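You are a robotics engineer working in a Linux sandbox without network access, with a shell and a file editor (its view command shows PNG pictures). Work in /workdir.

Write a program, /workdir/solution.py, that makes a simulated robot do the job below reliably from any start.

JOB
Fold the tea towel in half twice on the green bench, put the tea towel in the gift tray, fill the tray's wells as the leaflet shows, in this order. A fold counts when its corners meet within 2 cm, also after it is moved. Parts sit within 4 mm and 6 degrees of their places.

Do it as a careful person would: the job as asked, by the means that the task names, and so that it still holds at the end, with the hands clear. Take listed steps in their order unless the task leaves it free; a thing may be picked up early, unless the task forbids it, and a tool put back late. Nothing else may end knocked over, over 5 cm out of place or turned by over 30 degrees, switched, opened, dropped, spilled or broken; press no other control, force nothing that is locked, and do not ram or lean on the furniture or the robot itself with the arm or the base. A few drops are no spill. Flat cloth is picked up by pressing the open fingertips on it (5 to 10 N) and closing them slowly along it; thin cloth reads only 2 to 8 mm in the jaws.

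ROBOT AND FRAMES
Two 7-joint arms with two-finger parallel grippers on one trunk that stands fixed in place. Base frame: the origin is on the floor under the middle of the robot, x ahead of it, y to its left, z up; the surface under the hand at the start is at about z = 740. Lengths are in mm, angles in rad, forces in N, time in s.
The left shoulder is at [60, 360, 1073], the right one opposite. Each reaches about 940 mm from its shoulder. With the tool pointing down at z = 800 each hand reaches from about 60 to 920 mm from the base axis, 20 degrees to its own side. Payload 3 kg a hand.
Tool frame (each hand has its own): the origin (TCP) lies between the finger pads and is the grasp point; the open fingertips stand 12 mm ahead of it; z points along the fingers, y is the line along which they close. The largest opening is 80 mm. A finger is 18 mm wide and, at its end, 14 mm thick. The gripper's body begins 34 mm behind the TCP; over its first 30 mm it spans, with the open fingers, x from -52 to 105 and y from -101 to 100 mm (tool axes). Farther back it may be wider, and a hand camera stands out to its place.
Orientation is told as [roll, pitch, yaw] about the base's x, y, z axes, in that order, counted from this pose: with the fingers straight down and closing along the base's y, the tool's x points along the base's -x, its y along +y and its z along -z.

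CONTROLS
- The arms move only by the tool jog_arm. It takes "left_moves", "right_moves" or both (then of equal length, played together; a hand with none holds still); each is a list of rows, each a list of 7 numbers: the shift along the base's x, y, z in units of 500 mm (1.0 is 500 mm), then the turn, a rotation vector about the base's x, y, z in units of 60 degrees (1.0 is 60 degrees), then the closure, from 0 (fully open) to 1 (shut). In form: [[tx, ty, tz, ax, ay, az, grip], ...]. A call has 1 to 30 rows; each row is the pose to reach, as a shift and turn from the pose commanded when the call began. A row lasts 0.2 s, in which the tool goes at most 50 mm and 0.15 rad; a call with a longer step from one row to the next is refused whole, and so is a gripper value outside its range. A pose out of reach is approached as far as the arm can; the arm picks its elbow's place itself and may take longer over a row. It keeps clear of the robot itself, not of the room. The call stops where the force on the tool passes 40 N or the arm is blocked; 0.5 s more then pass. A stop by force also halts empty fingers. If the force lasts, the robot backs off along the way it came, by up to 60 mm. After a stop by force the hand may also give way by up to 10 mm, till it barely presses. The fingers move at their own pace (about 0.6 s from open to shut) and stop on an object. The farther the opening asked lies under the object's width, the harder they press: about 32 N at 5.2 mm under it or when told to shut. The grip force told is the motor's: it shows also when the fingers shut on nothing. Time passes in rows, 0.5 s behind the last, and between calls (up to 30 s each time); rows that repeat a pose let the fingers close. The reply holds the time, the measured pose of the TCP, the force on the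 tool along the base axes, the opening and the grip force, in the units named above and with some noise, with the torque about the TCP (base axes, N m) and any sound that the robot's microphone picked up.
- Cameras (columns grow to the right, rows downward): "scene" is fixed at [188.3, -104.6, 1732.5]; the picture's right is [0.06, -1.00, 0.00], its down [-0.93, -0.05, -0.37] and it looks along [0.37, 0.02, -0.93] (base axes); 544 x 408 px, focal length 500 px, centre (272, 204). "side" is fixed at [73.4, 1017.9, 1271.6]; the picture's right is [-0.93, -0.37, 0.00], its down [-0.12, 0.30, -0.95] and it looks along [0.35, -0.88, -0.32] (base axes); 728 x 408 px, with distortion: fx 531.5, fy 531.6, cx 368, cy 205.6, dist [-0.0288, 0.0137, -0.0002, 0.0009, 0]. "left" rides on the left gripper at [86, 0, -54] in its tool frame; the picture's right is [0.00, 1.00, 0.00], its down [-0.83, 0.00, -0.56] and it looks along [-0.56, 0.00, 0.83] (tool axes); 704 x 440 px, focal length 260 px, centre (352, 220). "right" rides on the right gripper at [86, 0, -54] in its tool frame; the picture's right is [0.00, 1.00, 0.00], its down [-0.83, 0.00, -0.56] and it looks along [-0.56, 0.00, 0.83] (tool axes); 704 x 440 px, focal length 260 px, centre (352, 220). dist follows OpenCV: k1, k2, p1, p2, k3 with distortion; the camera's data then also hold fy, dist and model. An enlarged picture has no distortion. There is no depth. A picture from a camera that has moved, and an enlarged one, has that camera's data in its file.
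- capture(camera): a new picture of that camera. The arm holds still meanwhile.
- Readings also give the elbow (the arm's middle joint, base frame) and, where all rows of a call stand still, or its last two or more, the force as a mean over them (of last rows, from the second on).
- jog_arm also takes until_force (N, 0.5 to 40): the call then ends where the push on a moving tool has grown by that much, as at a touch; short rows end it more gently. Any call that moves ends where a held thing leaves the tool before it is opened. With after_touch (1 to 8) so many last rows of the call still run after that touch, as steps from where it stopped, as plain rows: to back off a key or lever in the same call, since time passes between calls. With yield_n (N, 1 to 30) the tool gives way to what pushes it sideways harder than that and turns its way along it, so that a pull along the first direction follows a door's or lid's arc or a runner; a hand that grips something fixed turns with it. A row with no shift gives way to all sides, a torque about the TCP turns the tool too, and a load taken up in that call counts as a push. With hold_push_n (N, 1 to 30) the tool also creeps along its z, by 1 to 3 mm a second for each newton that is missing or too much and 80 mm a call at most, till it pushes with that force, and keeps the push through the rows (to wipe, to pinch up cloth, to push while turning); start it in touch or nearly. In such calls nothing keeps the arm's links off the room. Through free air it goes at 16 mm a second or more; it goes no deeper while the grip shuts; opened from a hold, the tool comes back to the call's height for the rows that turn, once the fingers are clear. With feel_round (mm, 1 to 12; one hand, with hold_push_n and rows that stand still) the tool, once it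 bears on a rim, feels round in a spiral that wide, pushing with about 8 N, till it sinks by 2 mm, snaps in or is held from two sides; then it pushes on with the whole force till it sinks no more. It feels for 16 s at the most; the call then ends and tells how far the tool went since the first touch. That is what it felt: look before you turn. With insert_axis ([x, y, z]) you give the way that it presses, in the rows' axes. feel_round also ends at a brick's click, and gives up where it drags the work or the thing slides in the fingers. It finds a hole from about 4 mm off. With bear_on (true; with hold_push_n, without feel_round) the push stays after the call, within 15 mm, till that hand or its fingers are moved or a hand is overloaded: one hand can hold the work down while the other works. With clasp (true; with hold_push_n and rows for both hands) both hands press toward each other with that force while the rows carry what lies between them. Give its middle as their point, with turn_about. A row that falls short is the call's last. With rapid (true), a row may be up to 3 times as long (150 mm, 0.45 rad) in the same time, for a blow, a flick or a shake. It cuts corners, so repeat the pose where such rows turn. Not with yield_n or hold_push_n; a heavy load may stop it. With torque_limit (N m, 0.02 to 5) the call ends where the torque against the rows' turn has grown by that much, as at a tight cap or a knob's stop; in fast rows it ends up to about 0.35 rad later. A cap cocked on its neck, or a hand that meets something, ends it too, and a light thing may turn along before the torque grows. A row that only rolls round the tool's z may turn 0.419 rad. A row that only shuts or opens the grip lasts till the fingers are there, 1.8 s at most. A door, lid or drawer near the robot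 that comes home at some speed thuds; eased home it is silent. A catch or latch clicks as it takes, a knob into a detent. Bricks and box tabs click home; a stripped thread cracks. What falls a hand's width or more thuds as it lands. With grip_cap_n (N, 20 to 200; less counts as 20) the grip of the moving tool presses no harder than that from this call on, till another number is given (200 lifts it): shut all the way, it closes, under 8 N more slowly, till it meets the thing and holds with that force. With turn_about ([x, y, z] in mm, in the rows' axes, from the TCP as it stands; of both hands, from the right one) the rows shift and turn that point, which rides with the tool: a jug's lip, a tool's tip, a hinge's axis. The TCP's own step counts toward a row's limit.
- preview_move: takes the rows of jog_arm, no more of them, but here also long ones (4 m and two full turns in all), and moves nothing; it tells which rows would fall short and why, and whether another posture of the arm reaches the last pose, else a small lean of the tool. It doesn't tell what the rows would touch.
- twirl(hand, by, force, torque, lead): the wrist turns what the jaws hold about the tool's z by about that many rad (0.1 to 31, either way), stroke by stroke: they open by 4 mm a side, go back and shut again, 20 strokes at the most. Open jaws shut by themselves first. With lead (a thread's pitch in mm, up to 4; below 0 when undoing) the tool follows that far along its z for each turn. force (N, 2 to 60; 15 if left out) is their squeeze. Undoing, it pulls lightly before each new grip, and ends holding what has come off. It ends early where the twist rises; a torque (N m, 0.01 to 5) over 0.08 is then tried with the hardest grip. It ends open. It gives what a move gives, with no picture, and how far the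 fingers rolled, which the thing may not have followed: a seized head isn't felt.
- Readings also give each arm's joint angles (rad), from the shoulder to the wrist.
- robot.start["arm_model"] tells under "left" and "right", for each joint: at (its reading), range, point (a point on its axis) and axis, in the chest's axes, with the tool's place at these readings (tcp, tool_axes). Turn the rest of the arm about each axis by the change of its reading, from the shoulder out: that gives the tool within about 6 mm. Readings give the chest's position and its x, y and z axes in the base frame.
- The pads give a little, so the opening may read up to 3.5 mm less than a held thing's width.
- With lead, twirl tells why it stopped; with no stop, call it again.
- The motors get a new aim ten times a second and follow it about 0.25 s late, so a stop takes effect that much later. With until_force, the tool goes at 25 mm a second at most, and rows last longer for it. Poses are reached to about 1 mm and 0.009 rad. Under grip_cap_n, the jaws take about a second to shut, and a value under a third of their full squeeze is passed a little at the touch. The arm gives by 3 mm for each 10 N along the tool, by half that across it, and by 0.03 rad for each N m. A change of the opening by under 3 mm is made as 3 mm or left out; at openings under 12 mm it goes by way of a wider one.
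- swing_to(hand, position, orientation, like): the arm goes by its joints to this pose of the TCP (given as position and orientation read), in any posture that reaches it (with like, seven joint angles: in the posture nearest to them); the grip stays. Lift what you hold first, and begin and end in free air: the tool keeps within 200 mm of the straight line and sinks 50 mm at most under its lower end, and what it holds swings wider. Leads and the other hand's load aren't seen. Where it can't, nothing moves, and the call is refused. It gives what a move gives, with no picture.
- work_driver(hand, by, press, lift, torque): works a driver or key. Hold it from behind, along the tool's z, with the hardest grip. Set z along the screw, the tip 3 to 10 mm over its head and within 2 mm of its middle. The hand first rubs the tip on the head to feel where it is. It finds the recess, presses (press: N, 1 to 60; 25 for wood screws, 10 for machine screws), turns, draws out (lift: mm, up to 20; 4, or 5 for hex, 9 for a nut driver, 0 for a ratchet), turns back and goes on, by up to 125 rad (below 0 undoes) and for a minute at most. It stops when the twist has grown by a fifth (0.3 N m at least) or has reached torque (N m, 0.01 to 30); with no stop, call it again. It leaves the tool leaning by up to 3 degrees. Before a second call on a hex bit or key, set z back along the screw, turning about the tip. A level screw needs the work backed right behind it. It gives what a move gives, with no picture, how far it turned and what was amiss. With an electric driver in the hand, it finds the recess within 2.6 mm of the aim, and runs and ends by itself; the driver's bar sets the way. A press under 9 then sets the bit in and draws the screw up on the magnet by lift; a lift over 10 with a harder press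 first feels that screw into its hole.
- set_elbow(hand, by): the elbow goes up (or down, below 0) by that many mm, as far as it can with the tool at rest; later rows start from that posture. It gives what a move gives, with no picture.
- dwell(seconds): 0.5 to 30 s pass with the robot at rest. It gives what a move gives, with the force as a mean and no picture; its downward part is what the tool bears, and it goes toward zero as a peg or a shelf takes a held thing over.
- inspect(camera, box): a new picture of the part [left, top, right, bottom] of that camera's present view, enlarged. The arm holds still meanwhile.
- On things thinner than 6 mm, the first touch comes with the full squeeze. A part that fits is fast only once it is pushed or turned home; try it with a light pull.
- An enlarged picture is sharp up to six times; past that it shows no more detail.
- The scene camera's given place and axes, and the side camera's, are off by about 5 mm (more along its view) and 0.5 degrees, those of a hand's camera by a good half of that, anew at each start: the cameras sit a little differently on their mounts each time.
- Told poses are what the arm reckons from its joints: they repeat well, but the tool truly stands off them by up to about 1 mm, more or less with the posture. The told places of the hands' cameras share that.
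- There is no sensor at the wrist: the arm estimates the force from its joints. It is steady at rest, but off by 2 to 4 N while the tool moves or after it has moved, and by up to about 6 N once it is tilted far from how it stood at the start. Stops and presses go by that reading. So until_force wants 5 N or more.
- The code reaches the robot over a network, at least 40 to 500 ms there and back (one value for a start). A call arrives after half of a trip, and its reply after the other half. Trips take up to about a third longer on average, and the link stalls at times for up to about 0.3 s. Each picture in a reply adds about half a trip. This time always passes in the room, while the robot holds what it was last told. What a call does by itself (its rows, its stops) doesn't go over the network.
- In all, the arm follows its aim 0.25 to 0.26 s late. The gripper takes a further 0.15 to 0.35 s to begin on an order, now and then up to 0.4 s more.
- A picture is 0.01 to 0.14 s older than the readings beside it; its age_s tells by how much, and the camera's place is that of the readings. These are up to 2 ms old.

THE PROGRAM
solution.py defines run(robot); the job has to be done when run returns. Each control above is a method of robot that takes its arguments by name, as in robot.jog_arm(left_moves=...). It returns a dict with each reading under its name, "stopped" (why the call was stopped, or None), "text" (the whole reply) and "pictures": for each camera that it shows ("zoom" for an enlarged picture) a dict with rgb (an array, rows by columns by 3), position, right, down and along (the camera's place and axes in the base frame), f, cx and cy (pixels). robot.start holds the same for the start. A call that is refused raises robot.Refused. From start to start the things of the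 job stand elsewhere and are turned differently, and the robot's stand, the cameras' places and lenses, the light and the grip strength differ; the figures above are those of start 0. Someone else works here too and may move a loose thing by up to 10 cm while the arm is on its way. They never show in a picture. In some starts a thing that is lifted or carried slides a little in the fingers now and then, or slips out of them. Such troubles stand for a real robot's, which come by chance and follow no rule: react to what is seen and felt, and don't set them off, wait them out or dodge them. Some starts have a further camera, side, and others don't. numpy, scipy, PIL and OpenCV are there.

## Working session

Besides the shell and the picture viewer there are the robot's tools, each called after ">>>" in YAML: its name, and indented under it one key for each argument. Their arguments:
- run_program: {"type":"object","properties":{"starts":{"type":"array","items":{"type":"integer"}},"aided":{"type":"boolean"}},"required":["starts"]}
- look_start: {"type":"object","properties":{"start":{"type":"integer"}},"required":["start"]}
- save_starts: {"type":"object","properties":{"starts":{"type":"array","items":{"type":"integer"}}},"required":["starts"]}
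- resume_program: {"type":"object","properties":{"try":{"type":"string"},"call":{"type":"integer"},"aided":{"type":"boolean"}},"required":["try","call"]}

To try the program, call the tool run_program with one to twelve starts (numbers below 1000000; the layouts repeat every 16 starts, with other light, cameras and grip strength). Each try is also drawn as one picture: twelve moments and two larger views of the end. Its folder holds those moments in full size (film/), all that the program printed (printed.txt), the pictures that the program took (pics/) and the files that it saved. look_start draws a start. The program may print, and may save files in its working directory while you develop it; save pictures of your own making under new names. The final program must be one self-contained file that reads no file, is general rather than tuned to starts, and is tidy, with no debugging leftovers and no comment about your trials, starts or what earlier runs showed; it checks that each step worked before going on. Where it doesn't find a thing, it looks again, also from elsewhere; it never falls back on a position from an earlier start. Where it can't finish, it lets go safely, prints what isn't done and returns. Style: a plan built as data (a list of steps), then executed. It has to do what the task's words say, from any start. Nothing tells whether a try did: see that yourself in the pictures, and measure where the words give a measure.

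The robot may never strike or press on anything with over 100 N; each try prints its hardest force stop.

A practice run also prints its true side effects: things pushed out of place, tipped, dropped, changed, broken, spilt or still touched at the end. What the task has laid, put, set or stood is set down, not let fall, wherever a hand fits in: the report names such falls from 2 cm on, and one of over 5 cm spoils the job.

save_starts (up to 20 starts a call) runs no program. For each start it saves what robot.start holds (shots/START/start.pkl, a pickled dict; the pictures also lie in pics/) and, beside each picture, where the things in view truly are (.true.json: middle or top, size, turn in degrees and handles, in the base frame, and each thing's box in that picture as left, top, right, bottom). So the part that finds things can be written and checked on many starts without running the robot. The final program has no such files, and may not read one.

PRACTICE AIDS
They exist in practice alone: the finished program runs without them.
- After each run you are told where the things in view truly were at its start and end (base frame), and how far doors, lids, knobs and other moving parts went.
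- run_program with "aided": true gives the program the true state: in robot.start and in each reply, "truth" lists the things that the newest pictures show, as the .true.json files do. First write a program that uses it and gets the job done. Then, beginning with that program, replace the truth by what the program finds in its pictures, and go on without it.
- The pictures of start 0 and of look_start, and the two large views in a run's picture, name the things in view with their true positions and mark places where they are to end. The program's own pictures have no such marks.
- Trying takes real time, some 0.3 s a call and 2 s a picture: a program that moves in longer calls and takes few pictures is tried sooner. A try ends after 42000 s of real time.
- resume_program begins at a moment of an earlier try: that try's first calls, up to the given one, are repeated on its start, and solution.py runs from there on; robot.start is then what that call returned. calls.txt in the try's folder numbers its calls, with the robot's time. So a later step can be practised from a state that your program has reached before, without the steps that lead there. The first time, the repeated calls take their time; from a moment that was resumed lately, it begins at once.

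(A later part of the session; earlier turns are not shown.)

```bash
cd /workdir; cat > common.py <<'EOF'
import numpy as np, cv2, json, pickle, glob
from PIL import Image
def load_start(s):
    return pickle.load(open(f'/workdir/shots/{s}/start.pkl','rb'))
def truth(s):
    seen=[]
    for f in sorted(glob.glob(f'/workdir/shots/{s}/pics/*.true.json')):
        for t in json.load(open(f))['things']:
            t=dict(t); t.pop('box',None)
            if t not in seen: seen.append(t)
    return seen
def load_pic(png):
    p=json.load(open(png[:-4]+'.json'))
    for k in ('position','right','down','along','dist'):
        if k in p: p[k]=np.array(p[k],float)
    p['rgb']=np.array(Image.open(png).convert('RGB'))
    return p
def proj(p,X):
    X=np.asarray(X,float); d=X-p['position']
    z=d@p['along']; x=d@p['right']/z; y=d@p['down']/z
    if 'dist' in p and p['dist'] is not None:
        k1,k2,p1,p2,k3=p['dist']; r2=x*x+y*y
        g=1+k1*r2+k2*r2*r2+k3*r2**3
        x,y=x*g+2*p1*x*y+p2*(r2+2*x*x), y*g+p1*(r2+2*y*y)+2*p2*x*y
    return np.stack([p['cx']+p['f']*x,p['cy']+p.get('fy',p['f'])*y],-1)
def ortho(p,x0,x1,y0,y1,z,res=1.0):
    xs=np.arange(x1,x0,-res); ys=np.arange(y1,y0,-res)
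    X,Y=np.meshgrid(xs,ys,indexing='ij')
    uv=proj(p,np.stack([X,Y,np.full_like(X,z)],-1)).astype(np.float32)
    return cv2.remap(p['rgb'],uv[...,0]-0.5,uv[...,1]-0.5,cv2.INTER_CUBIC)
def sheet(ims,cols,path):
    h=max(i.shape[0] for i in ims); w=max(i.shape[1] for i in ims)
    rows=(len(ims)+cols-1)//cols
    S=np.zeros((rows*h,cols*w,3),np.uint8)
    for k,i in enumerate(ims):
        if i.ndim==2: i=np.dstack([i]*3)
        S[(k//cols)*h:(k//cols)*h+i.shape[0],(k%cols)*w:(k%cols)*w+i.shape[1]]=i
    Image.fromarray(S).save(path)
EOF
python3 -c "
from common import *
ims=[]
for s in range(16):
    d=load_start(s); t=[t for t in truth(s) if t['name']=='tea towel'][0]
    cx,cy,_=t['centre']
    im=ortho(d['pictures']['left'],cx-180,cx+180,cy-200,cy+200,750,1.0).copy()
    for k,c in enumerate(t['own_corners']):
        cv2.circle(im,(int(cy+200-c[1]),int(cx+180-c[0])),5,(255,0,0),1); cv2.putText(im,str(k),(int(cy+200-c[1])+5,int(cx+180-c[0])),0,0.5,(255,255,0))
    ims.append(im)
sheet(ims,4,'v/towels.png')
"
```

```text
(no output)
```

View /workdir/v/towels.png

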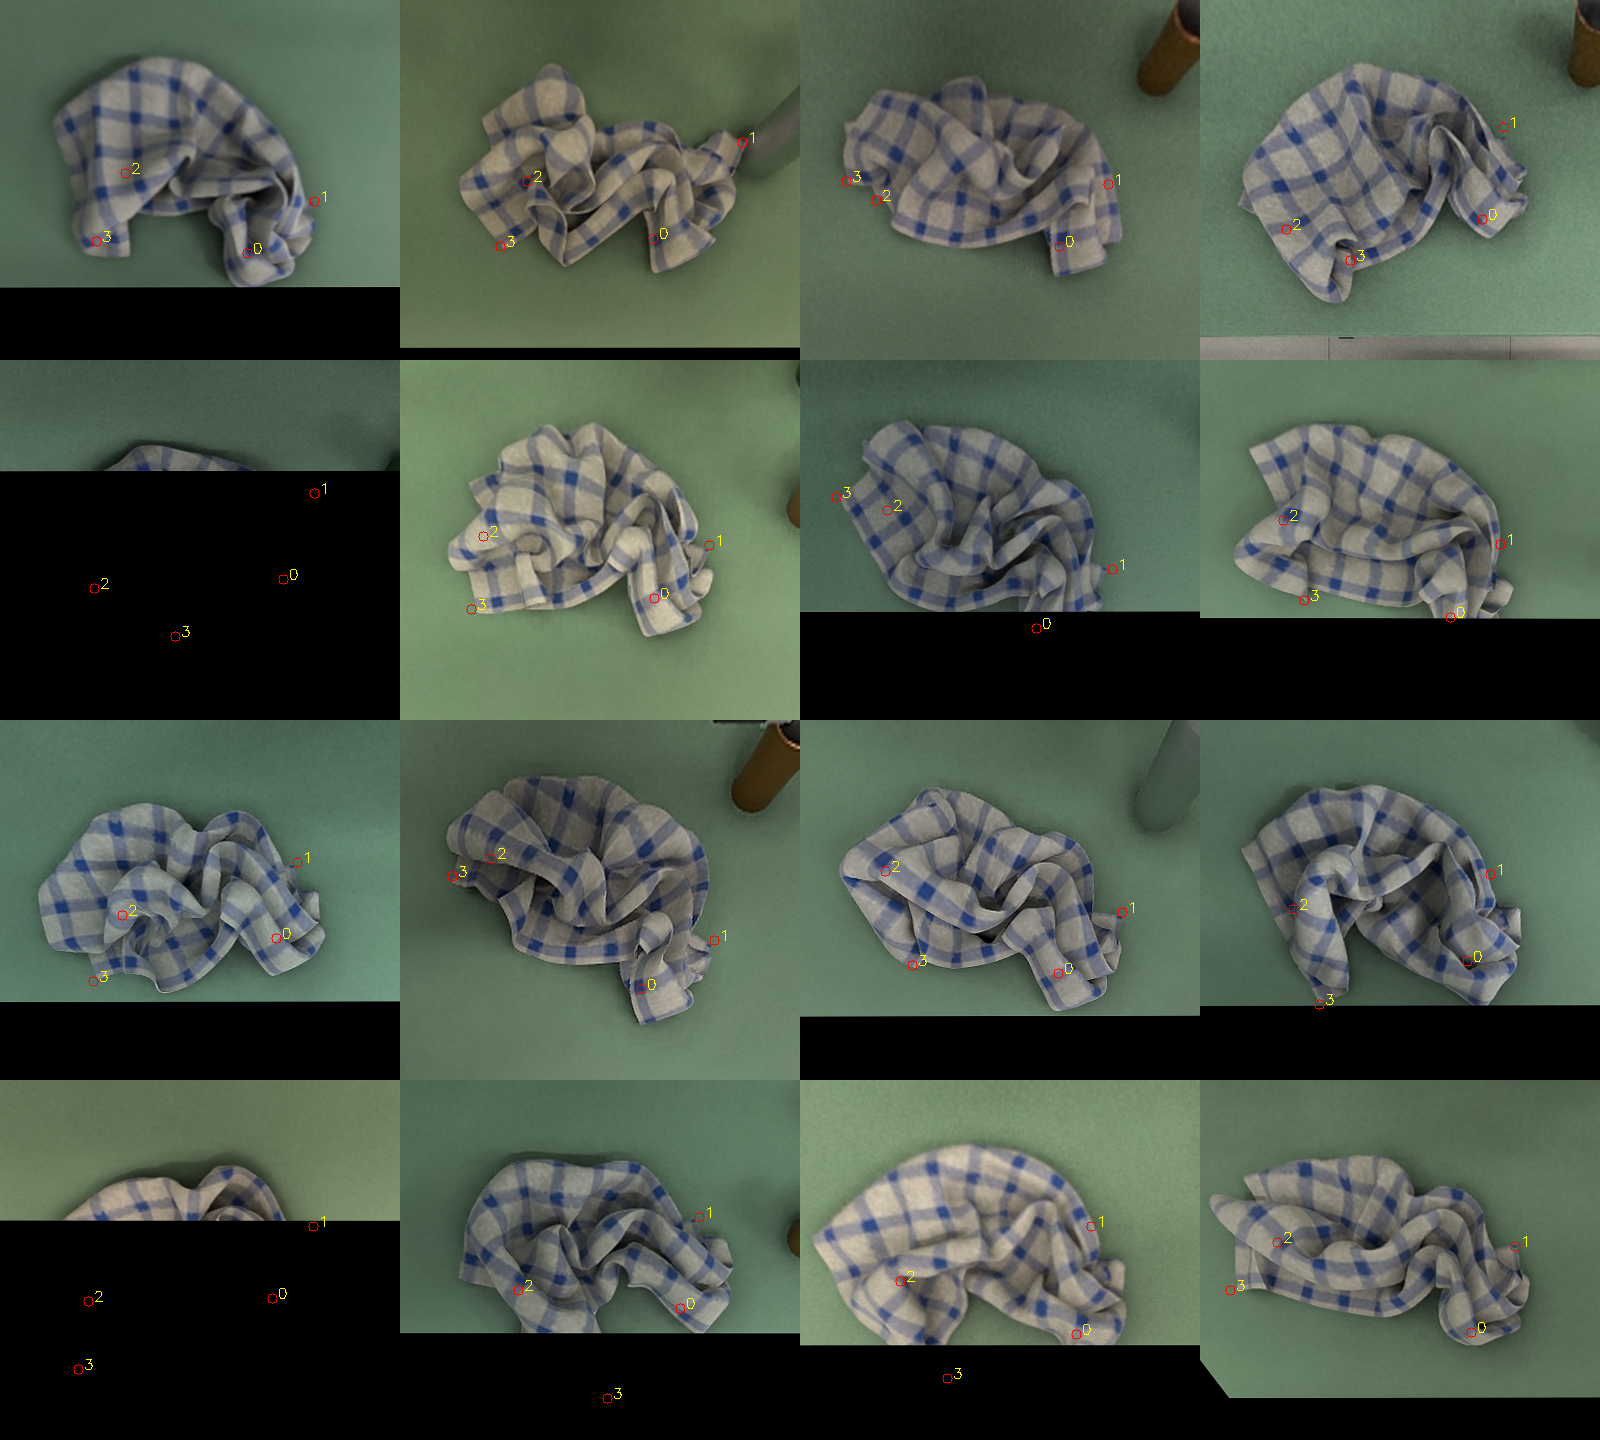

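```bash
cd /workdir; mkdir -p exp; cat > exp/lib.py <<'EOF'
import time, math
import numpy as np, cv2
from scipy.spatial.transform import Rotation as Rot, Slerp
R0=np.diag([-1.,1.,-1.])
def rpy(r=0,p=0,y=0): return Rot.from_euler('xyz',[r,p,y]).as_matrix()@R0
class Bot:
    def __init__(s,robot):
        s.r=robot; s.last=robot.start; s.cmd={}; s.grip={}
        for h in ('left','right'):
            s.sync(h); s.grip[h]=0.0 if s.last[h+'_width']>40 else 1.0
        s.t0=time.time()
    def pos(s,h): return np.array(s.last[h+'_position'],float)
    def rot(s,h): return rpy(*s.last[h+'_orientation'])
    def sync(s,h): s.cmd[h]=(s.pos(h),s.rot(h))
    def log(s,tag):
        l=s.last
        print(f"[{tag}] t={l['time']:.1f} wall={time.time()-s.t0:.0f} stop={l['stopped']} pics={list(l.get('pictures',{}))}", *[f"\n    {h[0]} p={l[h+'_position']} o={l[h+'_orientation']} F={l[h+'_ft_force']} w={l[h+'_width']} gf={l[h+'_finger_force']}" for h in ('left','right')])
        for t in l.get('truth',[]) or []:
            if isinstance(t,dict) and t.get('name')=='tea towel': print('    towel',t['own_corners'],t['lies_open'],t['top_z'])
    def move(s,tag='',step=45,astep=0.13,hold=0,left=None,right=None,**kw):
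        tg={h:t for h,t in (('left',left),('right',right)) if t is not None}
        n=1; full={}
        for h,t in tg.items():
            p0,Ra=s.cmd[h]
            p=np.array(t[0],float) if t[0] is not None else p0
            R=t[1] if len(t)>1 and t[1] is not None else Ra
            g=t[2] if len(t)>2 else s.grip[h]
            full[h]=(p0,Ra,p,R,g)
            n=max(n,math.ceil(np.linalg.norm(p-p0)/step),math.ceil(Rot.from_matrix(R@Ra.T).magnitude()/astep))
        fr=[(i+1)/n for i in range(n)]+[1.0]*hold
        done=0.0
        while fr:
            part,fr=fr[:30],fr[30:]
            rows={}
            for h,(p0,Ra,p,R,g) in full.items():
                rv=Rot.from_matrix(R@Ra.T).as_rotvec()
                rows[h+'_moves']=[[*map(float,(p-p0)*(f-done)/500),*map(float,rv*(f-done)/(math.pi/3)),float(g)] for f in part]
            s.last=s.r.jog_arm(**rows,**kw); done=part[-1]
            if s.last['stopped']: break
        for h,(p0,Ra,p,R,g) in full.items():
            s.grip[h]=g
            if s.last['stopped'] or 'hold_push_n' in kw or np.linalg.norm(s.pos(h)-p)>6: s.sync(h)
            else: s.cmd[h]=(p,R)
        s.log(tag); return s.last
    def cap(s,c):
        s.last=s.r.capture(camera=c); s.log('cap '+c); return s.last['pictures'][c]
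    def zoom(s,c,box):
        s.last=s.r.inspect(camera=c,box=[float(b) for b in box]); s.log('zoom '+c); return s.last['pictures']['zoom']
    def thing(s,name):
        return [t for t in s.last['truth'] if t['name']==name]
def look_rot(d,up):
    d=np.array(d,float); d/=np.linalg.norm(d)
    r=np.cross(d,up); r/=np.linalg.norm(r); dn=np.cross(d,r)
    C=np.array([[0,1,0],[-0.5646*0-0.8253,0,-0.5646],[-0.5646,0,0.8253]]).T
    return np.array([r,dn,d]).T@C.T
EOF
cat > exp/e1.py <<'EOF'
def run(robot):
    b=Bot(robot)
    print(type(robot.start.get('truth')), robot.start.get('truth'))
    tw=b.thing('tea towel')[0]
    z=b.zoom('scene',[200,0,420,110]); print(z['rgb'].shape,{k:v for k,v in z.items() if k!='rgb'})
    b.zoom('right',[230,0,510,230])
    c=tw['centre']
    r=b.move('above',left=([c[0]+20,c[1],860],rpy(),0.0)); print(r['text'])
    r=b.move('down',left=([c[0]+20,c[1],760],rpy(),0.0),step=20,until_force=6); print(r['text'])
    r=b.move('close',left=(None,None,1.0),hold=3); print(r['text'])
    r=b.move('lift',left=([450,200,1250],rpy(),1.0),right=([450,-250,1000],rpy(0,0,1.57))); print(r['text'])
    b.cap('scene'); b.cap('side'); b.cap('right')
    b.last=robot.dwell(seconds=2); b.log('dwell'); print(b.last['text'])
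    b.cap('side')
EOF
cat exp/lib.py exp/e1.py > solution.py
```

```text
(no output)
```

>>> run_program:
  starts: [0]
  aided: true

```text
start 0: the program crashed; ended at 0 s after 1 calls; force stops 0; side effects: none; picture: runs/002_start0/film.png
truly, at the start (base frame, mm): tea towel middle [498.0, 166.0, 758.0], its own corners [[425.0, 119.0, 741.0], [477.0, 52.0, 741.0], [505.0, 241.0, 741.0], [437.0, 270.0, 742.0]], 26% lying open; green bench top [695.0, -50.0, 740.0], turned 90.0 degrees; gift tray top [500.0, -293.0, 744.0], turned 90.0 degrees; copper cup middle [760.0, -293.0, 770.0], turned -135.0 degrees; copper cup middle [707.0, -95.0, 770.0], turned 84.0 degrees; tea tin middle [729.0, -210.0, 775.0], turned -135.0 degrees; pocket flask middle [740.0, -418.0, 820.0], turned -178.0 degrees; gift tray middle [500.0, -330.0, 757.0], turned -90.0 degrees
truly, at the end (base frame, mm): tea towel middle [498.0, 166.0, 758.0], its own corners [[425.0, 119.0, 741.0], [477.0, 52.0, 741.0], [505.0, 241.0, 741.0], [437.0, 270.0, 742.0]], 26% lying open; green bench top [695.0, -50.0, 740.0], turned 90.0 degrees; gift tray top [500.0, -293.0, 744.0], turned 90.0 degrees; copper cup middle [760.0, -293.0, 770.0], turned -135.0 degrees; copper cup middle [707.0, -95.0, 770.0], turned 84.0 degrees; tea tin middle [729.0, -210.0, 775.0], turned -135.0 degrees; pocket flask middle [740.0, -418.0, 820.0], turned -178.0 degrees; gift tray middle [500.0, -330.0, 757.0], turned -90.0 degrees
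<class 'list'> [{'name': 'tea towel', 'centre': [498.0, 166.0, 758.0], 'corners': [[408.0, 75.0, 741.0], [550.0, 91.0, 752.0], [565.0, 313.0, 741.0], [429.0, 286.0, 742.0]], 'top_z': 803.0, 'own_corners': [[425.0, 119.0, 741.0], [477.0, 52.0, 741.0], [505.0, 241.0, 741.0], [437.0, 270.0, 742.0]], 'lies_open': 0.26}, {'name': 'green bench', 'top': [695.0, -50.0, 740.0], 'size': [1280.0, 730.0], 'yaw': 90.0}, {'name': 'gift tray', 'top': [500.0, -293.0, 744.0], 'size': [202.0, 270.0], 'yaw': 90.0}, {'name': 'copper cup', 'centre': [760.0, -293.0, 770.0], 'size': [51.0, 51.0, 60.0], 'yaw': -135.0, 'tilt': 0, 'foot_top_z': [740.0, 800.0]}, {'name': 'copper cup', 'centre': [707.0, -95.0, 770.0], 'size': [51.0, 51.0, 60.0], 'yaw': 84.0, 'tilt': 0, 'foot_top_z': [740.0, 800.0]}, {'name': 'tea tin', 'centre': [729.0, -210.0, 775.0], 'size': [43.0, 43.0, 70.0], 'yaw': -135.0, 'tilt': 0, 'foot_top_z': [740.0, 810.0]}, {'name': 'pocket flask', 'centre': [740.0, -418.0, 820.0], 'size': [49.0, 49.0, 160.0], 'yaw': -178.0, 'tilt': 0, 'foot_top_z': [740.0, 900.0]}, {'name': 'gift tray', 'centre': [500.0, -330.0, 757.0], 'size': [285.0, 280.0, 35.0], 'yaw': -90.0, 'tilt': 0, 'foot_top_z': [740.0, 775.0]}]
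Traceback (most recent call last):
  File "solution.py", line 60, in run
    z=b.zoom('scene',[200,0,420,110]); print(z['rgb'].shape,{k:v for k,v in z.items() if k!='rgb'})
  File "solution.py", line 48, in zoom
    s.last=s.r.inspect(camera=c,box=[float(b) for b in box]); s.log('zoom '+c); return s.last['pictures']['zoom']
                                                              ~~~~~^^^^^^^^^^^
  File "solution.py", line 17, in log
    print(f"[{tag}] t={l['time']:.1f} wall={time.time()-s.t0:.0f} stop={l['stopped']} pics={list(l.get('pictures',{}))}", *[f"\n    {h[0]} p={l[h+'_position']} o={l[h+'_orientation']} F={l[h+'_ft_force']} w={l[h+'_width']} gf={l[h+'_finger_force']}" for h in ('left','right')])
                       ~^^^^^^^^
KeyError: 'time'
```

```bash
cd /workdir; python3 - <<'EOF'
s=open('exp/lib.py').read()
s=s.replace("s.last=s.r.capture(camera=c); s.log('cap '+c); return s.last['pictures'][c]","r=s.r.capture(camera=c); s.last={**s.last,**r}; s.log('cap '+c); return r['pictures'][c]")
s=s.replace("s.last=s.r.inspect(camera=c,box=[float(b) for b in box]); s.log('zoom '+c); return s.last['pictures']['zoom']","r=s.r.inspect(camera=c,box=[int(b) for b in box]); s.last={**s.last,**r}; print('zoom',list(r),r['text']); return r['pictures']['zoom']")
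open('exp/lib.py','w').write(s)
EOF
cat exp/lib.py exp/e1.py > solution.py
```

```text
(no output)
```

>>> run_program:
  starts: [0]
  aided: true

```text
start 0: the program ran to its end; ended at 19 s after 11 calls; force stops 0; side effects: gt towel is still touched; picture: runs/003_start0/film.png
truly, at the start (base frame, mm): tea towel middle [498.0, 166.0, 758.0], its own corners [[425.0, 119.0, 741.0], [477.0, 52.0, 741.0], [505.0, 241.0, 741.0], [437.0, 270.0, 742.0]], 26% lying open; green bench top [695.0, -50.0, 740.0], turned 90.0 degrees; gift tray top [500.0, -293.0, 744.0], turned 90.0 degrees; copper cup middle [760.0, -293.0, 770.0], turned -135.0 degrees; copper cup middle [707.0, -95.0, 770.0], turned 84.0 degrees; tea tin middle [729.0, -210.0, 775.0], turned -135.0 degrees; pocket flask middle [740.0, -418.0, 820.0], turned -178.0 degrees; gift tray middle [500.0, -330.0, 757.0], turned -90.0 degrees
truly, at the end (base frame, mm): tea towel middle [438.0, 190.0, 1172.0], its own corners [[380.0, 213.0, 1044.0], [429.0, 110.0, 1049.0], [493.0, 231.0, 1061.0], [402.0, 226.0, 1083.0]], 13% lying open; green bench top [695.0, -50.0, 740.0], turned 90.0 degrees; gift tray top [500.0, -293.0, 744.0], turned 90.0 degrees; copper cup middle [760.0, -293.0, 770.0], turned -135.0 degrees; copper cup middle [707.0, -95.0, 770.0], turned 84.0 degrees; tea tin middle [729.0, -210.0, 775.0], turned -135.0 degrees; pocket flask middle [740.0, -418.0, 820.0], turned -178.0 degrees; gift tray middle [500.0, -330.0, 757.0], turned -90.0 degrees
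cene] t=15.9 wall=60 stop=None pics=['scene'] 
    l p=[448.8, 200.3, 1250.1] o=[0.001, -0.002, 0.0] F=[0.2, -0.4, -1.2] w=4.9 gf=31.7 
    r p=[450.3, -250.3, 1000.0] o=[0.003, 0.004, 1.574] F=[0.0, -0.6, 0.1] w=79.9 gf=0.0
    towel [[381.0, 217.0, 1045.0], [424.0, 111.0, 1049.0], [492.0, 230.0, 1060.0], [402.0, 228.0, 1083.0]] 0.13 1272.0
[cap side] t=15.9 wall=61 stop=None pics=['side'] 
    l p=[448.8, 200.3, 1250.1] o=[0.001, -0.002, 0.0] F=[0.2, -0.4, -1.2] w=4.9 gf=31.7 
    r p=[450.3, -250.3, 1000.0] o=[0.003, 0.004, 1.574] F=[0.0, -0.6, 0.1] w=79.9 gf=0.0
    towel [[377.0, 216.0, 1045.0], [428.0, 114.0, 1049.0], [491.0, 232.0, 1060.0], [401.0, 226.0, 1082.0]] 0.13 1272.0
[cap right] t=15.9 wall=62 stop=None pics=['right'] 
    l p=[448.8, 200.3, 1250.1] o=[0.001, -0.002, 0.0] F=[0.2, -0.4, -1.2] w=4.9 gf=31.7 
    r p=[450.3, -250.3, 1000.0] o=[0.003, 0.004, 1.574] F=[0.0, -0.6, 0.1] w=79.9 gf=0.0
    towel [[379.0, 212.0, 1044.0], [429.0, 111.0, 1049.0], [493.0, 232.0, 1061.0], [402.0, 227.0, 1083.0]] 0.13 1273.0
[dwell] t=18.8 wall=73 stop=None pics=[] 
    l p=[450.1, 200.4, 1250.1] o=[0.001, -0.002, 0.0] F=[0.3, -0.3, -1.2] w=4.9 gf=31.9 
    r p=[450.3, -250.3, 1000.1] o=[0.004, 0.004, 1.571] F=[0.0, -0.6, 0.2] w=79.9 gf=0.1
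    towel [[380.0, 213.0, 1044.0], [430.0, 109.0, 1050.0], [493.0, 230.0, 1061.0], [402.0, 226.0, 1083.0]] 0.13 1272.0
time: 18.8
left_position: [450.1, 200.4, 1250.1]
left_orientation: [0.001, -0.002, 0.0]
left_ft_force: [0.3, -0.3, -1.2]
left_mean force: [0.28, -0.32, -1.12]
left_torque: [0.15, -0.1, 0.0]
left_width: 4.9
left_finger_force: 31.9
left_joint angles: [0.316, -0.424, 0.058, 2.047, 0.021, 1.517, 0.368]
left_elbow: [6.2, 373.3, 1395.0]
right_position: [450.3, -250.3, 1000.1]
right_orientation: [0.004, 0.004, 1.571]
right_ft_force: [0.0, -0.6, 0.2]
right_mean force: [0.02, -0.54, 0.14]
right_torque: [0.14, -0.01, 0.03]
right_width: 79.9
right_finger_force: 0.1
right_joint angles: [0.363, -0.333, -0.089, 2.623, -0.042, 0.855, -1.264]
right_elbow: [37.9, -376.2, 1398.0]
chest position: [-0.1, 0.1, 1072.9]
chest axes: [[1.0, 0.0, 0.0], [0.0, 1.0, 0.0], [0.0, 0.0, 1.0]]
[cap side] t=18.8 wall=74 stop=None pics=['side'] 
    l p=[450.1, 200.4, 1250.1] o=[0.001, -0.002, 0.0] F=[0.3, -0.3, -1.2] w=4.9 gf=31.9 
    r p=[450.3, -250.3, 1000.1] o=[0.004, 0.004, 1.571] F=[0.0, -0.6, 0.2] w=79.9 gf=0.1
    towel [[380.0, 213.0, 1044.0], [429.0, 110.0, 1050.0], [493.0, 231.0, 1061.0], [402.0, 226.0, 1083.0]] 0.13 1272.0
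```

```bash
cd /workdir; ls -R runs | tail -70
```

```text
runs/002_start0/film:
00_0s.png
01_0s.png
02_0s.png
03_0s.png
04_0s.png
05_0s.png
06_0s.png
07_0s.png
08_0s.png
09_0s.png
10_0s.png
11_0s.png

runs/002_start0/pics:
000_left.json
000_left.png
000_right.json
000_right.png
000_scene.json
000_scene.png
000_side.json
000_side.png
001_zoom.json
001_zoom.png

runs/003_start0:
calls.txt
film
film.png
pics
printed.txt
solution.py

runs/003_start0/film:
00_0s.png
01_0s.png
02_7s.png
03_7s.png
04_7s.png
05_13s.png
06_13s.png
07_16s.png
08_16s.png
09_16s.png
10_19s.png
11_19s.png

runs/003_start0/pics:
000_left.json
000_left.png
000_right.json
000_right.png
000_scene.json
000_scene.png
000_side.json
000_side.png
001_zoom.json
001_zoom.png
002_zoom.json
002_zoom.png
009_scene.json
009_scene.png
010_side.json
010_side.png
011_right.json
011_right.png
013_side.json
013_side.png
```

```bash
cd /workdir; head -c 9000 runs/003_start0/printed.txt | tail -c 7800; cat runs/003_start0/calls.txt
```

```text
ntre': [740.0, -418.0, 820.0], 'size': [49.0, 49.0, 160.0], 'yaw': -178.0, 'tilt': 0, 'foot_top_z': [740.0, 900.0]}, {'name': 'gift tray', 'centre': [500.0, -330.0, 757.0], 'size': [285.0, 280.0, 35.0], 'yaw': -90.0, 'tilt': 0, 'foot_top_z': [740.0, 775.0]}]
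zoom ['stopped', 'text', '2.47 times; it has an f, cx and cy of its own', 'truth', 'pictures'] 2.47 times; it has an f, cx and cy of its own
(408, 544, 3) {'position': array([ 188.3, -104.6, 1732.5]), 'right': array([ 0.0563, -0.9984,  0.    ]), 'down': array([-0.9265, -0.0523, -0.3726]), 'along': array([ 0.372,  0.021, -0.928]), 'f': 1237.4, 'cx': 178.0, 'cy': 504.4, 'age_s': 0.064}
zoom ['stopped', 'text', '1.91 times; it has an f, cx and cy of its own', 'truth', 'pictures'] 1.91 times; it has an f, cx and cy of its own
[above] t=2.0 wall=2 stop=None pics=[] 
    l p=[517.8, 166.7, 859.7] o=[0.0, 0.0, 0.0] F=[0.4, -1.0, -0.6] w=79.9 gf=0.0 
    r p=[475.4, -348.3, 1075.7] o=[0.0, 0.002, -0.002] F=[0.5, -0.5, -0.1] w=79.9 gf=0.0
    towel [[425.0, 119.0, 741.0], [477.0, 52.0, 741.0], [505.0, 241.0, 741.0], [437.0, 270.0, 742.0]] 0.26 803.0
time: 2.0
left_position: [517.8, 166.7, 859.7]
left_orientation: [0.0, 0.0, 0.0]
left_ft_force: [0.4, -1.0, -0.6]
left_torque: [0.25, -0.04, -0.14]
left_width: 79.9
left_finger_force: 0.0
left_joint angles: [0.342, 0.225, 0.054, 2.41, -0.024, 0.506, 0.417]
left_elbow: [200.9, 305.0, 1363.1]
right_position: [475.4, -348.3, 1075.7]
right_orientation: [0.0, 0.002, -0.002]
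right_ft_force: [0.5, -0.5, -0.1]
right_torque: [0.07, 0.06, 0.02]
right_width: 79.9
right_finger_force: 0.0
right_joint angles: [0.021, -0.403, 0.007, 2.478, 0.003, 1.068, 0.028]
right_elbow: [11.9, -361.3, 1396.0]
left joints allow a turn about the tool's z of: [4.712, -1.745]
chest position: [-0.2, -0.0, 1072.9]
chest axes: [[1.0, 0.0, 0.0001], [0.0, 1.0, 0.0001], [-0.0001, -0.0001, 1.0]]
[down] t=6.6 wall=11 stop=None pics=[] 
    l p=[518.4, 165.7, 760.0] o=[0.002, 0.0, 0.0] F=[-0.6, 0.2, 1.6] w=79.9 gf=0.0 
    r p=[475.4, -348.3, 1075.7] o=[0.0, 0.002, -0.002] F=[0.4, -0.5, 0.0] w=79.9 gf=0.0
    towel [[425.0, 119.0, 741.0], [477.0, 52.0, 741.0], [505.0, 241.0, 741.0], [436.0, 269.0, 742.0]] 0.26 802.0
time: 6.6
left_position: [518.4, 165.7, 760.0]
left_orientation: [0.002, 0.0, 0.0]
left_ft_force: [-0.6, 0.2, 1.6]
left_torque: [0.15, -0.22, 0.09]
left_width: 79.9
left_finger_force: 0.0
left_joint angles: [0.361, 0.494, 0.031, 2.361, -0.056, 0.286, 0.442]
left_elbow: [267.0, 278.9, 1312.0]
right_position: [475.4, -348.3, 1075.7]
right_orientation: [0.0, 0.002, -0.002]
right_ft_force: [0.4, -0.5, 0.0]
right_torque: [0.09, 0.05, 0.02]
right_width: 79.9
right_finger_force: 0.0
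right_joint angles: [0.021, -0.403, 0.007, 2.478, 0.003, 1.068, 0.028]
right_elbow: [11.9, -361.3, 1396.0]
left joints allow a turn about the tool's z of: [4.887, -2.443]
chest position: [-0.2, 0.1, 1072.9]
chest axes: [[1.0, 0.0, 0.0001], [0.0, 1.0, 0.0], [-0.0001, 0.0, 1.0]]
[close] t=12.7 wall=39 stop=None pics=[] 
    l p=[518.1, 165.9, 760.9] o=[0.0, -0.003, 0.0] F=[-0.7, 0.4, 2.6] w=6.2 gf=12.3 
    r p=[475.5, -348.3, 1075.6] o=[0.0, 0.002, -0.002] F=[0.3, -0.6, 0.0] w=79.9 gf=0.0
    towel [[424.0, 117.0, 741.0], [476.0, 52.0, 741.0], [507.0, 214.0, 741.0], [445.0, 255.0, 744.0]] 0.21 805.0
time: 12.7
left_position: [518.1, 165.9, 760.9]
left_orientation: [0.0, -0.003, 0.0]
left_ft_force: [-0.7, 0.4, 2.6]
left_mean force: [-0.53, 0.29, 2.25]
left_torque: [0.12, -0.07, -0.01]
left_width: 6.2
left_finger_force: 12.3
left_joint angles: [0.363, 0.49, 0.03, 2.367, -0.056, 0.281, 0.442]
left_elbow: [266.1, 279.0, 1313.0]
right_position: [475.5, -348.3, 1075.6]
right_orientation: [0.0, 0.002, -0.002]
right_ft_force: [0.3, -0.6, 0.0]
right_mean force: [0.35, -0.58, -0.02]
right_torque: [0.14, 0.04, -0.02]
right_width: 79.9
right_finger_force: 0.0
right_joint angles: [0.021, -0.403, 0.007, 2.478, 0.003, 1.068, 0.028]
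right_elbow: [11.9, -361.3, 1396.0]
left joints allow a turn about the tool's z of: [4.887, -2.443]
chest position: [-0.1, 0.1, 1072.9]
chest axes: [[1.0, 0.0, 0.0], [0.0, 1.0, 0.0], [0.0, 0.0, 1.0]]
[lift] t=15.9 wall=60 stop=None pics=[] 
    l p=[448.8, 200.3, 1250.1] o=[0.001, -0.002, 0.0] F=[0.2, -0.4, -1.2] w=4.9 gf=31.7 
    r p=[450.3, -250.3, 1000.0] o=[0.003, 0.004, 1.574] F=[0.0, -0.6, 0.1] w=79.9 gf=0.0
    towel [[381.0, 214.0, 1044.0], [421.0, 108.0, 1050.0], [493.0, 230.0, 1061.0], [401.0, 227.0, 1083.0]] 0.13 1273.0
time: 15.9
left_position: [448.8, 200.3, 1250.1]
left_orientation: [0.001, -0.002, 0.0]
left_ft_force: [0.2, -0.4, -1.2]
left_torque: [0.14, -0.16, -0.01]
left_width: 4.9
left_finger_force: 31.7
left_joint angles: [0.316, -0.428, 0.058, 2.049, 0.023, 1.518, 0.368]
left_elbow: [4.8, 373.0, 1394.9]
right_position: [450.3, -250.3, 1000.0]
right_orientation: [0.003, 0.004, 1.574]
right_ft_force: [0.0, -0.6, 0.1]
right_torque: [0.13, -0.01, 0.03]
right_width: 79.9
right_finger_force: 0.0
right_joint angles: [0.363, -0.333, -0.089, 2.623, -0.042, 0.855, -1.267]
right_elbow: [38.8, -376.2, 1398.0]
left joints allow a turn about the tool's z of: [5.236, -2.793]
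right joints allow a turn about the tool's z of: [4.189, -3.142]
chest position: [-0.1, -0.0, 1072.9]
chest axes: [[1.0, 0.0, 0.0], [0.0, 1.0, 0.0001], [0.0, -0.0001, 1.0]]
[cap scene] t=15.9 wall=60 stop=None pics=['scene'] 
    l p=[448.8, 200.3, 1250.1] o=[0.001, -0.002, 0.0] F=[0.2, -0.4, -1.2] w=4.9 gf=31.7 
    r p=[450.3, -250.3, 1000.0] o=[0.003, 0.004, 1.574] F=[0.0, -0.6, 0.1] w=79.9 gf=0.0
    towel [[381.0, 217.0, 1045.0], [424.0, 111.0, 1049.0], [492.0, 230.0, 1060.0], [402.0, 228.0, 1083.0]] 0.13 1272.0
[cap side] t=15.9 wall=61 stop=None pics=['side'] 
    l p=[448.8, 200.3, 1250.1] o=[0.001, -0.002, 0.0] F=[0.2, -0.4, -1.2] w=4.9 gf=31.7 
    r p=[450.3, -250.3, 1000.0] o=[0.003, 0.004, 1.574] F=[0.0, -0.6, 0.1] w=79.9 gf=0.0
    towel [[377.0, 216.0, 1045.0], [428.0, 114.0, 1049.0], [491.0, 232.0, 1060.0], [401.0, 226.0, 1082.0]] 0.13 1272.0
[cap right] t=15.9 wall=62 stop=None pics=['right'] 
    l p=[448.8, 200.3, 1250.1] o=[0.001, -0.002, 0.0] F=[0.2, -0.4, -1.2] w=4.9 gf=31.7 
    r p=[450.3, -250.3, 1000.0] o=[0.003, 0.004, 1.574] F=[0.0, -0.6, 0.1] w=79.9 gf=0.0
    towel [[379.0, 212.0, 1044.0], [429.0, 111.0, 1049.0], [493.0, 232.0, 1061.0], [402.0, 227.0, 1083.0]] 0.13 1273.0
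[dwell] t=18.8 wall=73 stop=None pics=[] 
    l p=[450.1, 200.4, 1250.1] o=[0.001, -0.002, 0.0] F=[0.3, -0.3, -1.2] w=4.9 gf=31.9 
    r p=[450.3, -250.3, 1000.1] o=[0.004, 0.004, 1.571] F=[0.0, -0.6, 0.2] w=79.9 gf=0.1
    towel [[380.0, 213.0, 1044.0], [430.0, 109.0, 1050.0], [493.0, 230.0, 1061.0], [402.0, 226.0, 1083.0]] 0.13 1272.0
time: 18.8
left_position: [450.1, 200.4, 1250.1]
left_orientation: [0.001, -0.002, 0.0]
left_ft_force: [0.3, -0.3, -1.2]
left_mean force: [0.28, -0.32, -1.12]
left_torque: [0.15, -0.1, 0.0]
left_width: 4.9
left_finger_force: 31.9
left_joint angles: [0.316, -0.424, 0.058, 2.047, 0.021, 1.517, 0.368]
left_elbow: [6.2, 373.3, 1395.0]
right_position: [450.3, -250.3, 1000.1]
right_orientation: [0.004, 0.004, 1.571]
right_ft_force: [0.0, -0.6, 0.2]
right_mean force: [0.02, -0.54, 0.14]
right_torque: [0.14, -0.01, 0.03]
right_width: 79.9
right_finger_force: 0.1
right_joint angles: [0.363, -0.333, -0.089, 2.623, -0.042, 0.855, -1.264]
right_elbow: [37.9, -376.2, 1398.0]
chest position: [-0.1, 0.1, 1072.9]
chest axes: [[1.0, 0.0, 0.0], [0.0, 1.0, 0.0], [0.0, 0.0, 1.0]]
[cap side] t=18.8 wall=74 stop=None pics=['side'] 
    l p=[450.1, 200.4, 1250.1] o=[0.001, -0.002, 0.0] F=[0.3, -0.3, -1.2] w=4.9 gf=31.9 
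    r p=[450.3, -250.3, 1000.1] o=[0.004, 0.004, 1.571] F=[0.0, -0.6, 0.2] w=79.9 gf=0.1
    towel [[380.0, 213.0, 1044.0], [429.0, 110.0, 1050.0], [493.0, 231.0, 1061.0], [402.0, 226.0, 1083.0]] 0.13 1272.0
1 0.1 s inspect
2 0.2 s inspect
3 2.0 s jog_arm
4 6.6 s jog_arm
5 12.7 s jog_arm
6 15.9 s jog_arm
7 16.0 s capture
8 16.1 s capture
9 16.2 s capture
10 18.8 s dwell
11 18.9 s capture
```

View /workdir/runs/003_start0/film.png

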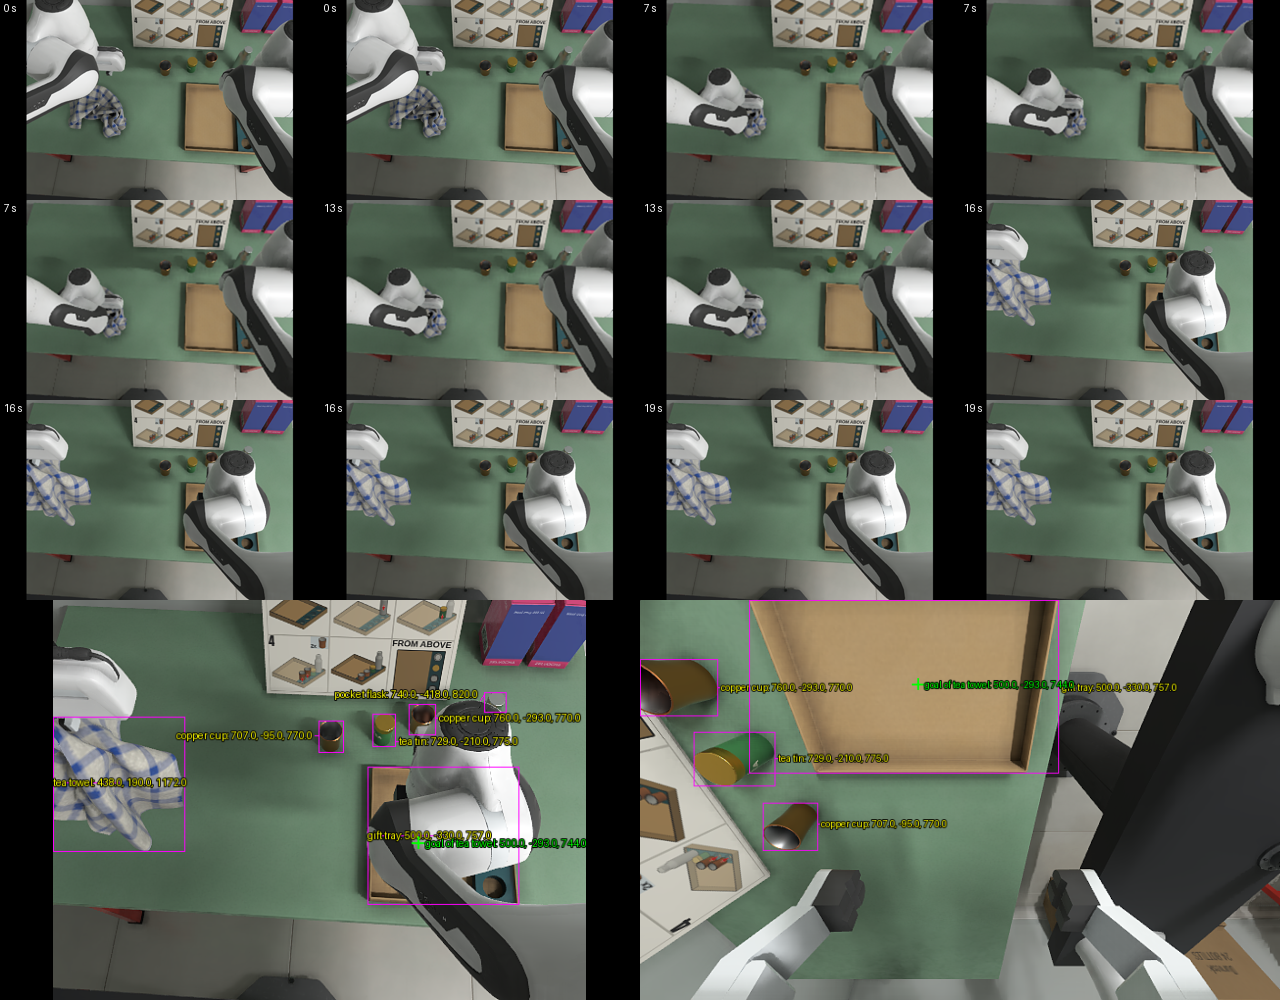

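View /workdir/runs/003_start0/pics/001_zoom.png

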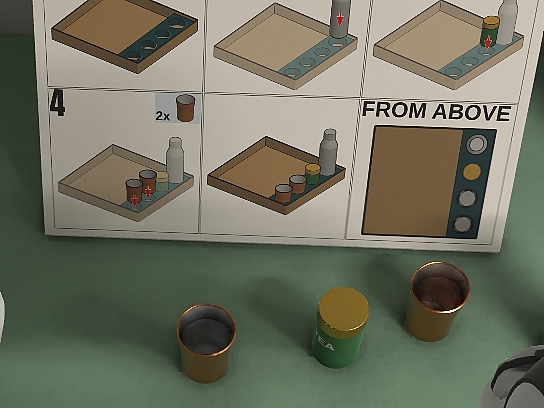

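View /workdir/runs/003_start0/pics/002_zoom.png

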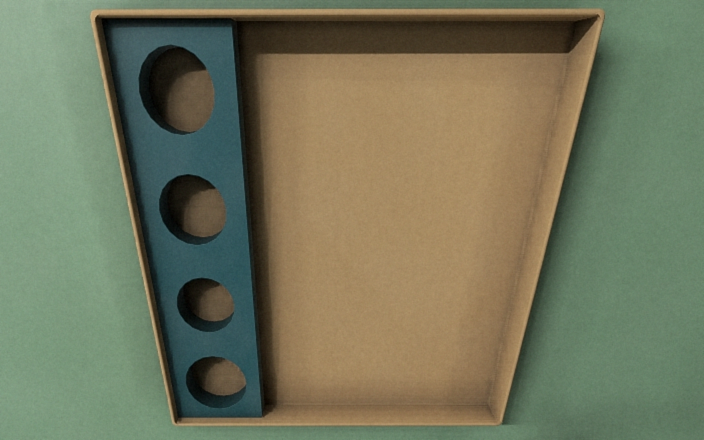

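View /workdir/runs/003_start0/pics/013_side.png

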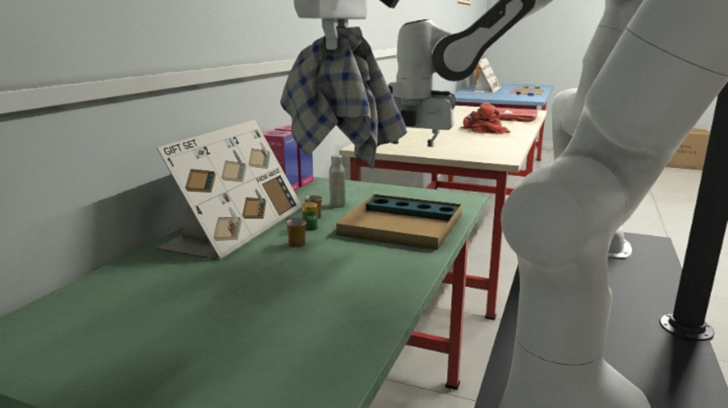

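```bash
cd /workdir; cat > kin.py <<'EOF'
import numpy as np, pickle
from scipy.spatial.transform import Rotation as Rot
R0=np.diag([-1.,1.,-1.])
def rpy(r=0,p=0,y=0): return Rot.from_euler('xyz',[r,p,y]).as_matrix()@R0
D=pickle.load(open('/workdir/shots/0/start.pkl','rb'))
class Arm:
    def __init__(s,h):
        m=D['arm_model'][h]; s.at=np.array(m['at']); s.rng=np.array(m['range']); s.P=np.array(m['point'])+[0,0,1073]; s.A=np.array(m['axis']); s.A/=np.linalg.norm(s.A,axis=1)[:,None]
        s.tcp=np.array(m['tcp'])+[0,0,1073]; s.R=np.array(m['tool_axes']).T
    def fk(s,q):
        R=np.eye(3); t=np.zeros(3); P=[];A=[]
        for i in range(7):
            P.append(R@s.P[i]+t); A.append(R@s.A[i])
            Q=Rot.from_rotvec(s.A[i]*(q[i]-s.at[i])).as_matrix()
            t=t+R@(s.P[i]-Q@s.P[i]); R=R@Q
        return R@s.tcp+t,R@s.R,np.array(P),np.array(A)
    def ik(s,p,R,q=None,n=80):
        q=s.at.copy() if q is None else q.copy()
        for it in range(n):
            t,Rt,P,A=s.fk(q)
            e=np.r_[(p-t)/300,Rot.from_matrix(R@Rt.T).as_rotvec()]
            if np.linalg.norm(e)<2e-3: return q,True
            J=np.vstack([np.cross(A,t-P).T/300,A.T])
            e=e*min(1,0.4/np.linalg.norm(e))
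            q=np.clip(q+J.T@np.linalg.solve(J@J.T+1e-3*np.eye(6),e),s.rng[:,0]+.02,s.rng[:,1]-.02)
        return q,False
if __name__=='__main__':
    a=Arm('right')
    for z in (755,900,1100,1250,1350,1400,1450):
        out=[]
        for tilt in (0,0.35,0.6,0.9,1.57):
            best=None;lo=None
            for r in range(200,1000,20):
                q,ok=a.ik(np.array([60+r,-360,z]),rpy(0,-tilt,0))
                if ok: best=r; lo=lo or r
            out.append((tilt,lo,best))
        print(z,out)
EOF
python3 kin.py
```

```text
755 [(0, 280, 780), (0.35, 380, 840), (0.6, 560, 880), (0.9, 760, 880), (1.57, None, None)]
900 [(0, 320, 800), (0.35, 380, 860), (0.6, 420, 900), (0.9, 680, 920), (1.57, None, None)]
1100 [(0, 200, 760), (0.35, 260, 840), (0.6, 360, 880), (0.9, 420, 920), (1.57, 900, 920)]
1250 [(0, 200, 680), (0.35, 200, 780), (0.6, 200, 840), (0.9, 240, 880), (1.57, 820, 920)]
1350 [(0, 200, 620), (0.35, 200, 720), (0.6, 200, 780), (0.9, 200, 840), (1.57, 320, 900)]
1400 [(0, 200, 560), (0.35, 200, 680), (0.6, 200, 740), (0.9, 200, 820), (1.57, 240, 880)]
1450 [(0, 200, 500), (0.35, 200, 620), (0.6, 200, 700), (0.9, 200, 780), (1.57, 200, 860)]
```

```bash
cd /workdir; python3 - <<'EOF'
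s=open('exp/lib.py').read()
old=s[s.index("    def log(s,tag):"):s.index("    def move(")]
new='''    def log(s,tag):
        l=s.last
        f=lambda v:'['+' '.join(f'{x:.0f}' for x in v)+']'
        t=f"[{tag}] t={l['time']:.1f} w={time.time()-s.t0:.0f} {l['stopped'] or ''}"+''.join(f" | {h[0]} {f(l[h+'_position'])} F{f(l[h+'_ft_force'])} w{l[h+'_width']}" for h in ('left','right'))
        for th in l.get('truth',[]) or []:
            if th.get('name')=='tea towel': t+='\\n      '+' '.join(f(c) for c in th['own_corners'])+f" open {th['lies_open']} top {th['top_z']}"; s.cor=np.array(th['own_corners'])
        print(t)
'''
s=s.replace(old,new)
s=s.replace("print('zoom',list(r),r['text']); ","")
s=s.replace("s.log('cap '+c); ","")
s+='''
def grip_of(w): return float(np.clip(1-w/80,0,1))
def pinch(b,hands,w=40,push=7,n=8):
    b.move('over',**{h:([p[0],p[1],800],R,grip_of(w)) for h,(p,R) in hands.items()})
    b.move('near',**{h:([p[0],p[1],760],R,grip_of(w)) for h,(p,R) in hands.items()})
    for h in hands:
        g0=grip_of(w)
        rows=[[0,0,0,0,0,0,g0]]*4+[[0,0,0,0,0,0,g0+(1-g0)*(i+1)/n] for i in range(n)]
        b.last=b.r.jog_arm(**{h+'_moves':rows},hold_push_n=push); b.sync(h); b.grip[h]=1.0; b.log('pinch '+h)
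def zoom_at(b,cam,P,half):
    p=b.r.start['pictures'][cam]; d=np.array(P)-p['position']; z=d@p['along']
    u=p['cx']+p['f']*(d@p['right'])/z; v=p['cy']+p['f']*(d@p['down'])/z; r=p['f']*half/z
    H,W=p['rgb'].shape[:2]
    return b.zoom(cam,[max(0,u-r*W/H),max(0,v-r),min(W,u+r*W/H),min(H,v+r)])
'''
open('exp/lib.py','w').write(s)
EOF
cat > exp/e2.py <<'EOF'
def run(robot):
    b=Bot(robot); b.log('start')
    tw=b.thing('tea towel')[0]; c=tw['centre']
    b.move('above',left=([c[0]+20,c[1]+50,830],rpy(),0.3))
    b.move('down',left=([c[0]+20,c[1]+50,757],rpy(),0.3),step=20)
    b.move('close',left=(None,None,1.0))
    b.move('lift',left=([480,150,1200],rpy(),1.0),hold=5)
    b.cap('side')
    drop=1200-b.cor[:,2].min(); k=int(b.cor[:,2].argmin())
    b.move('touch',left=([480,150,740+drop],))
    b.move('lay',left=([480,150+drop+60,790],),step=30)
    b.move('open',left=(None,None,0.3))
    b.move('look',left=([430,330,1150],))
    b.cap('left'); b.cap('side')
    A=b.cor[k]; c=np.array(b.thing('tea towel')[0]['centre']); d=(c-A)[:2]; d/=np.linalg.norm(d)
    yaw=math.atan2(d[1],d[0])-math.pi/2; yaw=(yaw+math.pi/2)%math.pi-math.pi/2
    pinch(b,{'left':(A[:2]+d*18,rpy(0,0,yaw))})
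    b.cap('left')
    b.move('lift',left=([480,200,1000],rpy()))
    b.move('lift',left=([450,150,1400],rpy()),right=([450,-300,1050],rpy(0,-1.0,math.pi/2)),hold=8)
    b.cap('side'); b.cap('right'); b.cap('left')
    for a in (0.8,1.6,2.4):
        b.move('turn',left=(None,rpy(0,0,-a)),astep=0.1,hold=5); b.cap('right')
    b.move('turn',left=(None,rpy(0,0,0)),right=([450,-300,1050],rpy(0,0,0)),hold=5)
    drop=1400-b.cor[:,2].min()
    b.move('touch',left=([480,60,740+drop],))
    b.move('lay',left=([480,60+drop,860],),step=30)
    b.move('look',right=([400,100,1100],rpy(0,0,math.pi/2)))
    b.cap('right'); b.cap('side'); b.cap('scene')
EOF
cat exp/lib.py exp/e2.py > solution.py
```

```text
(no output)
```

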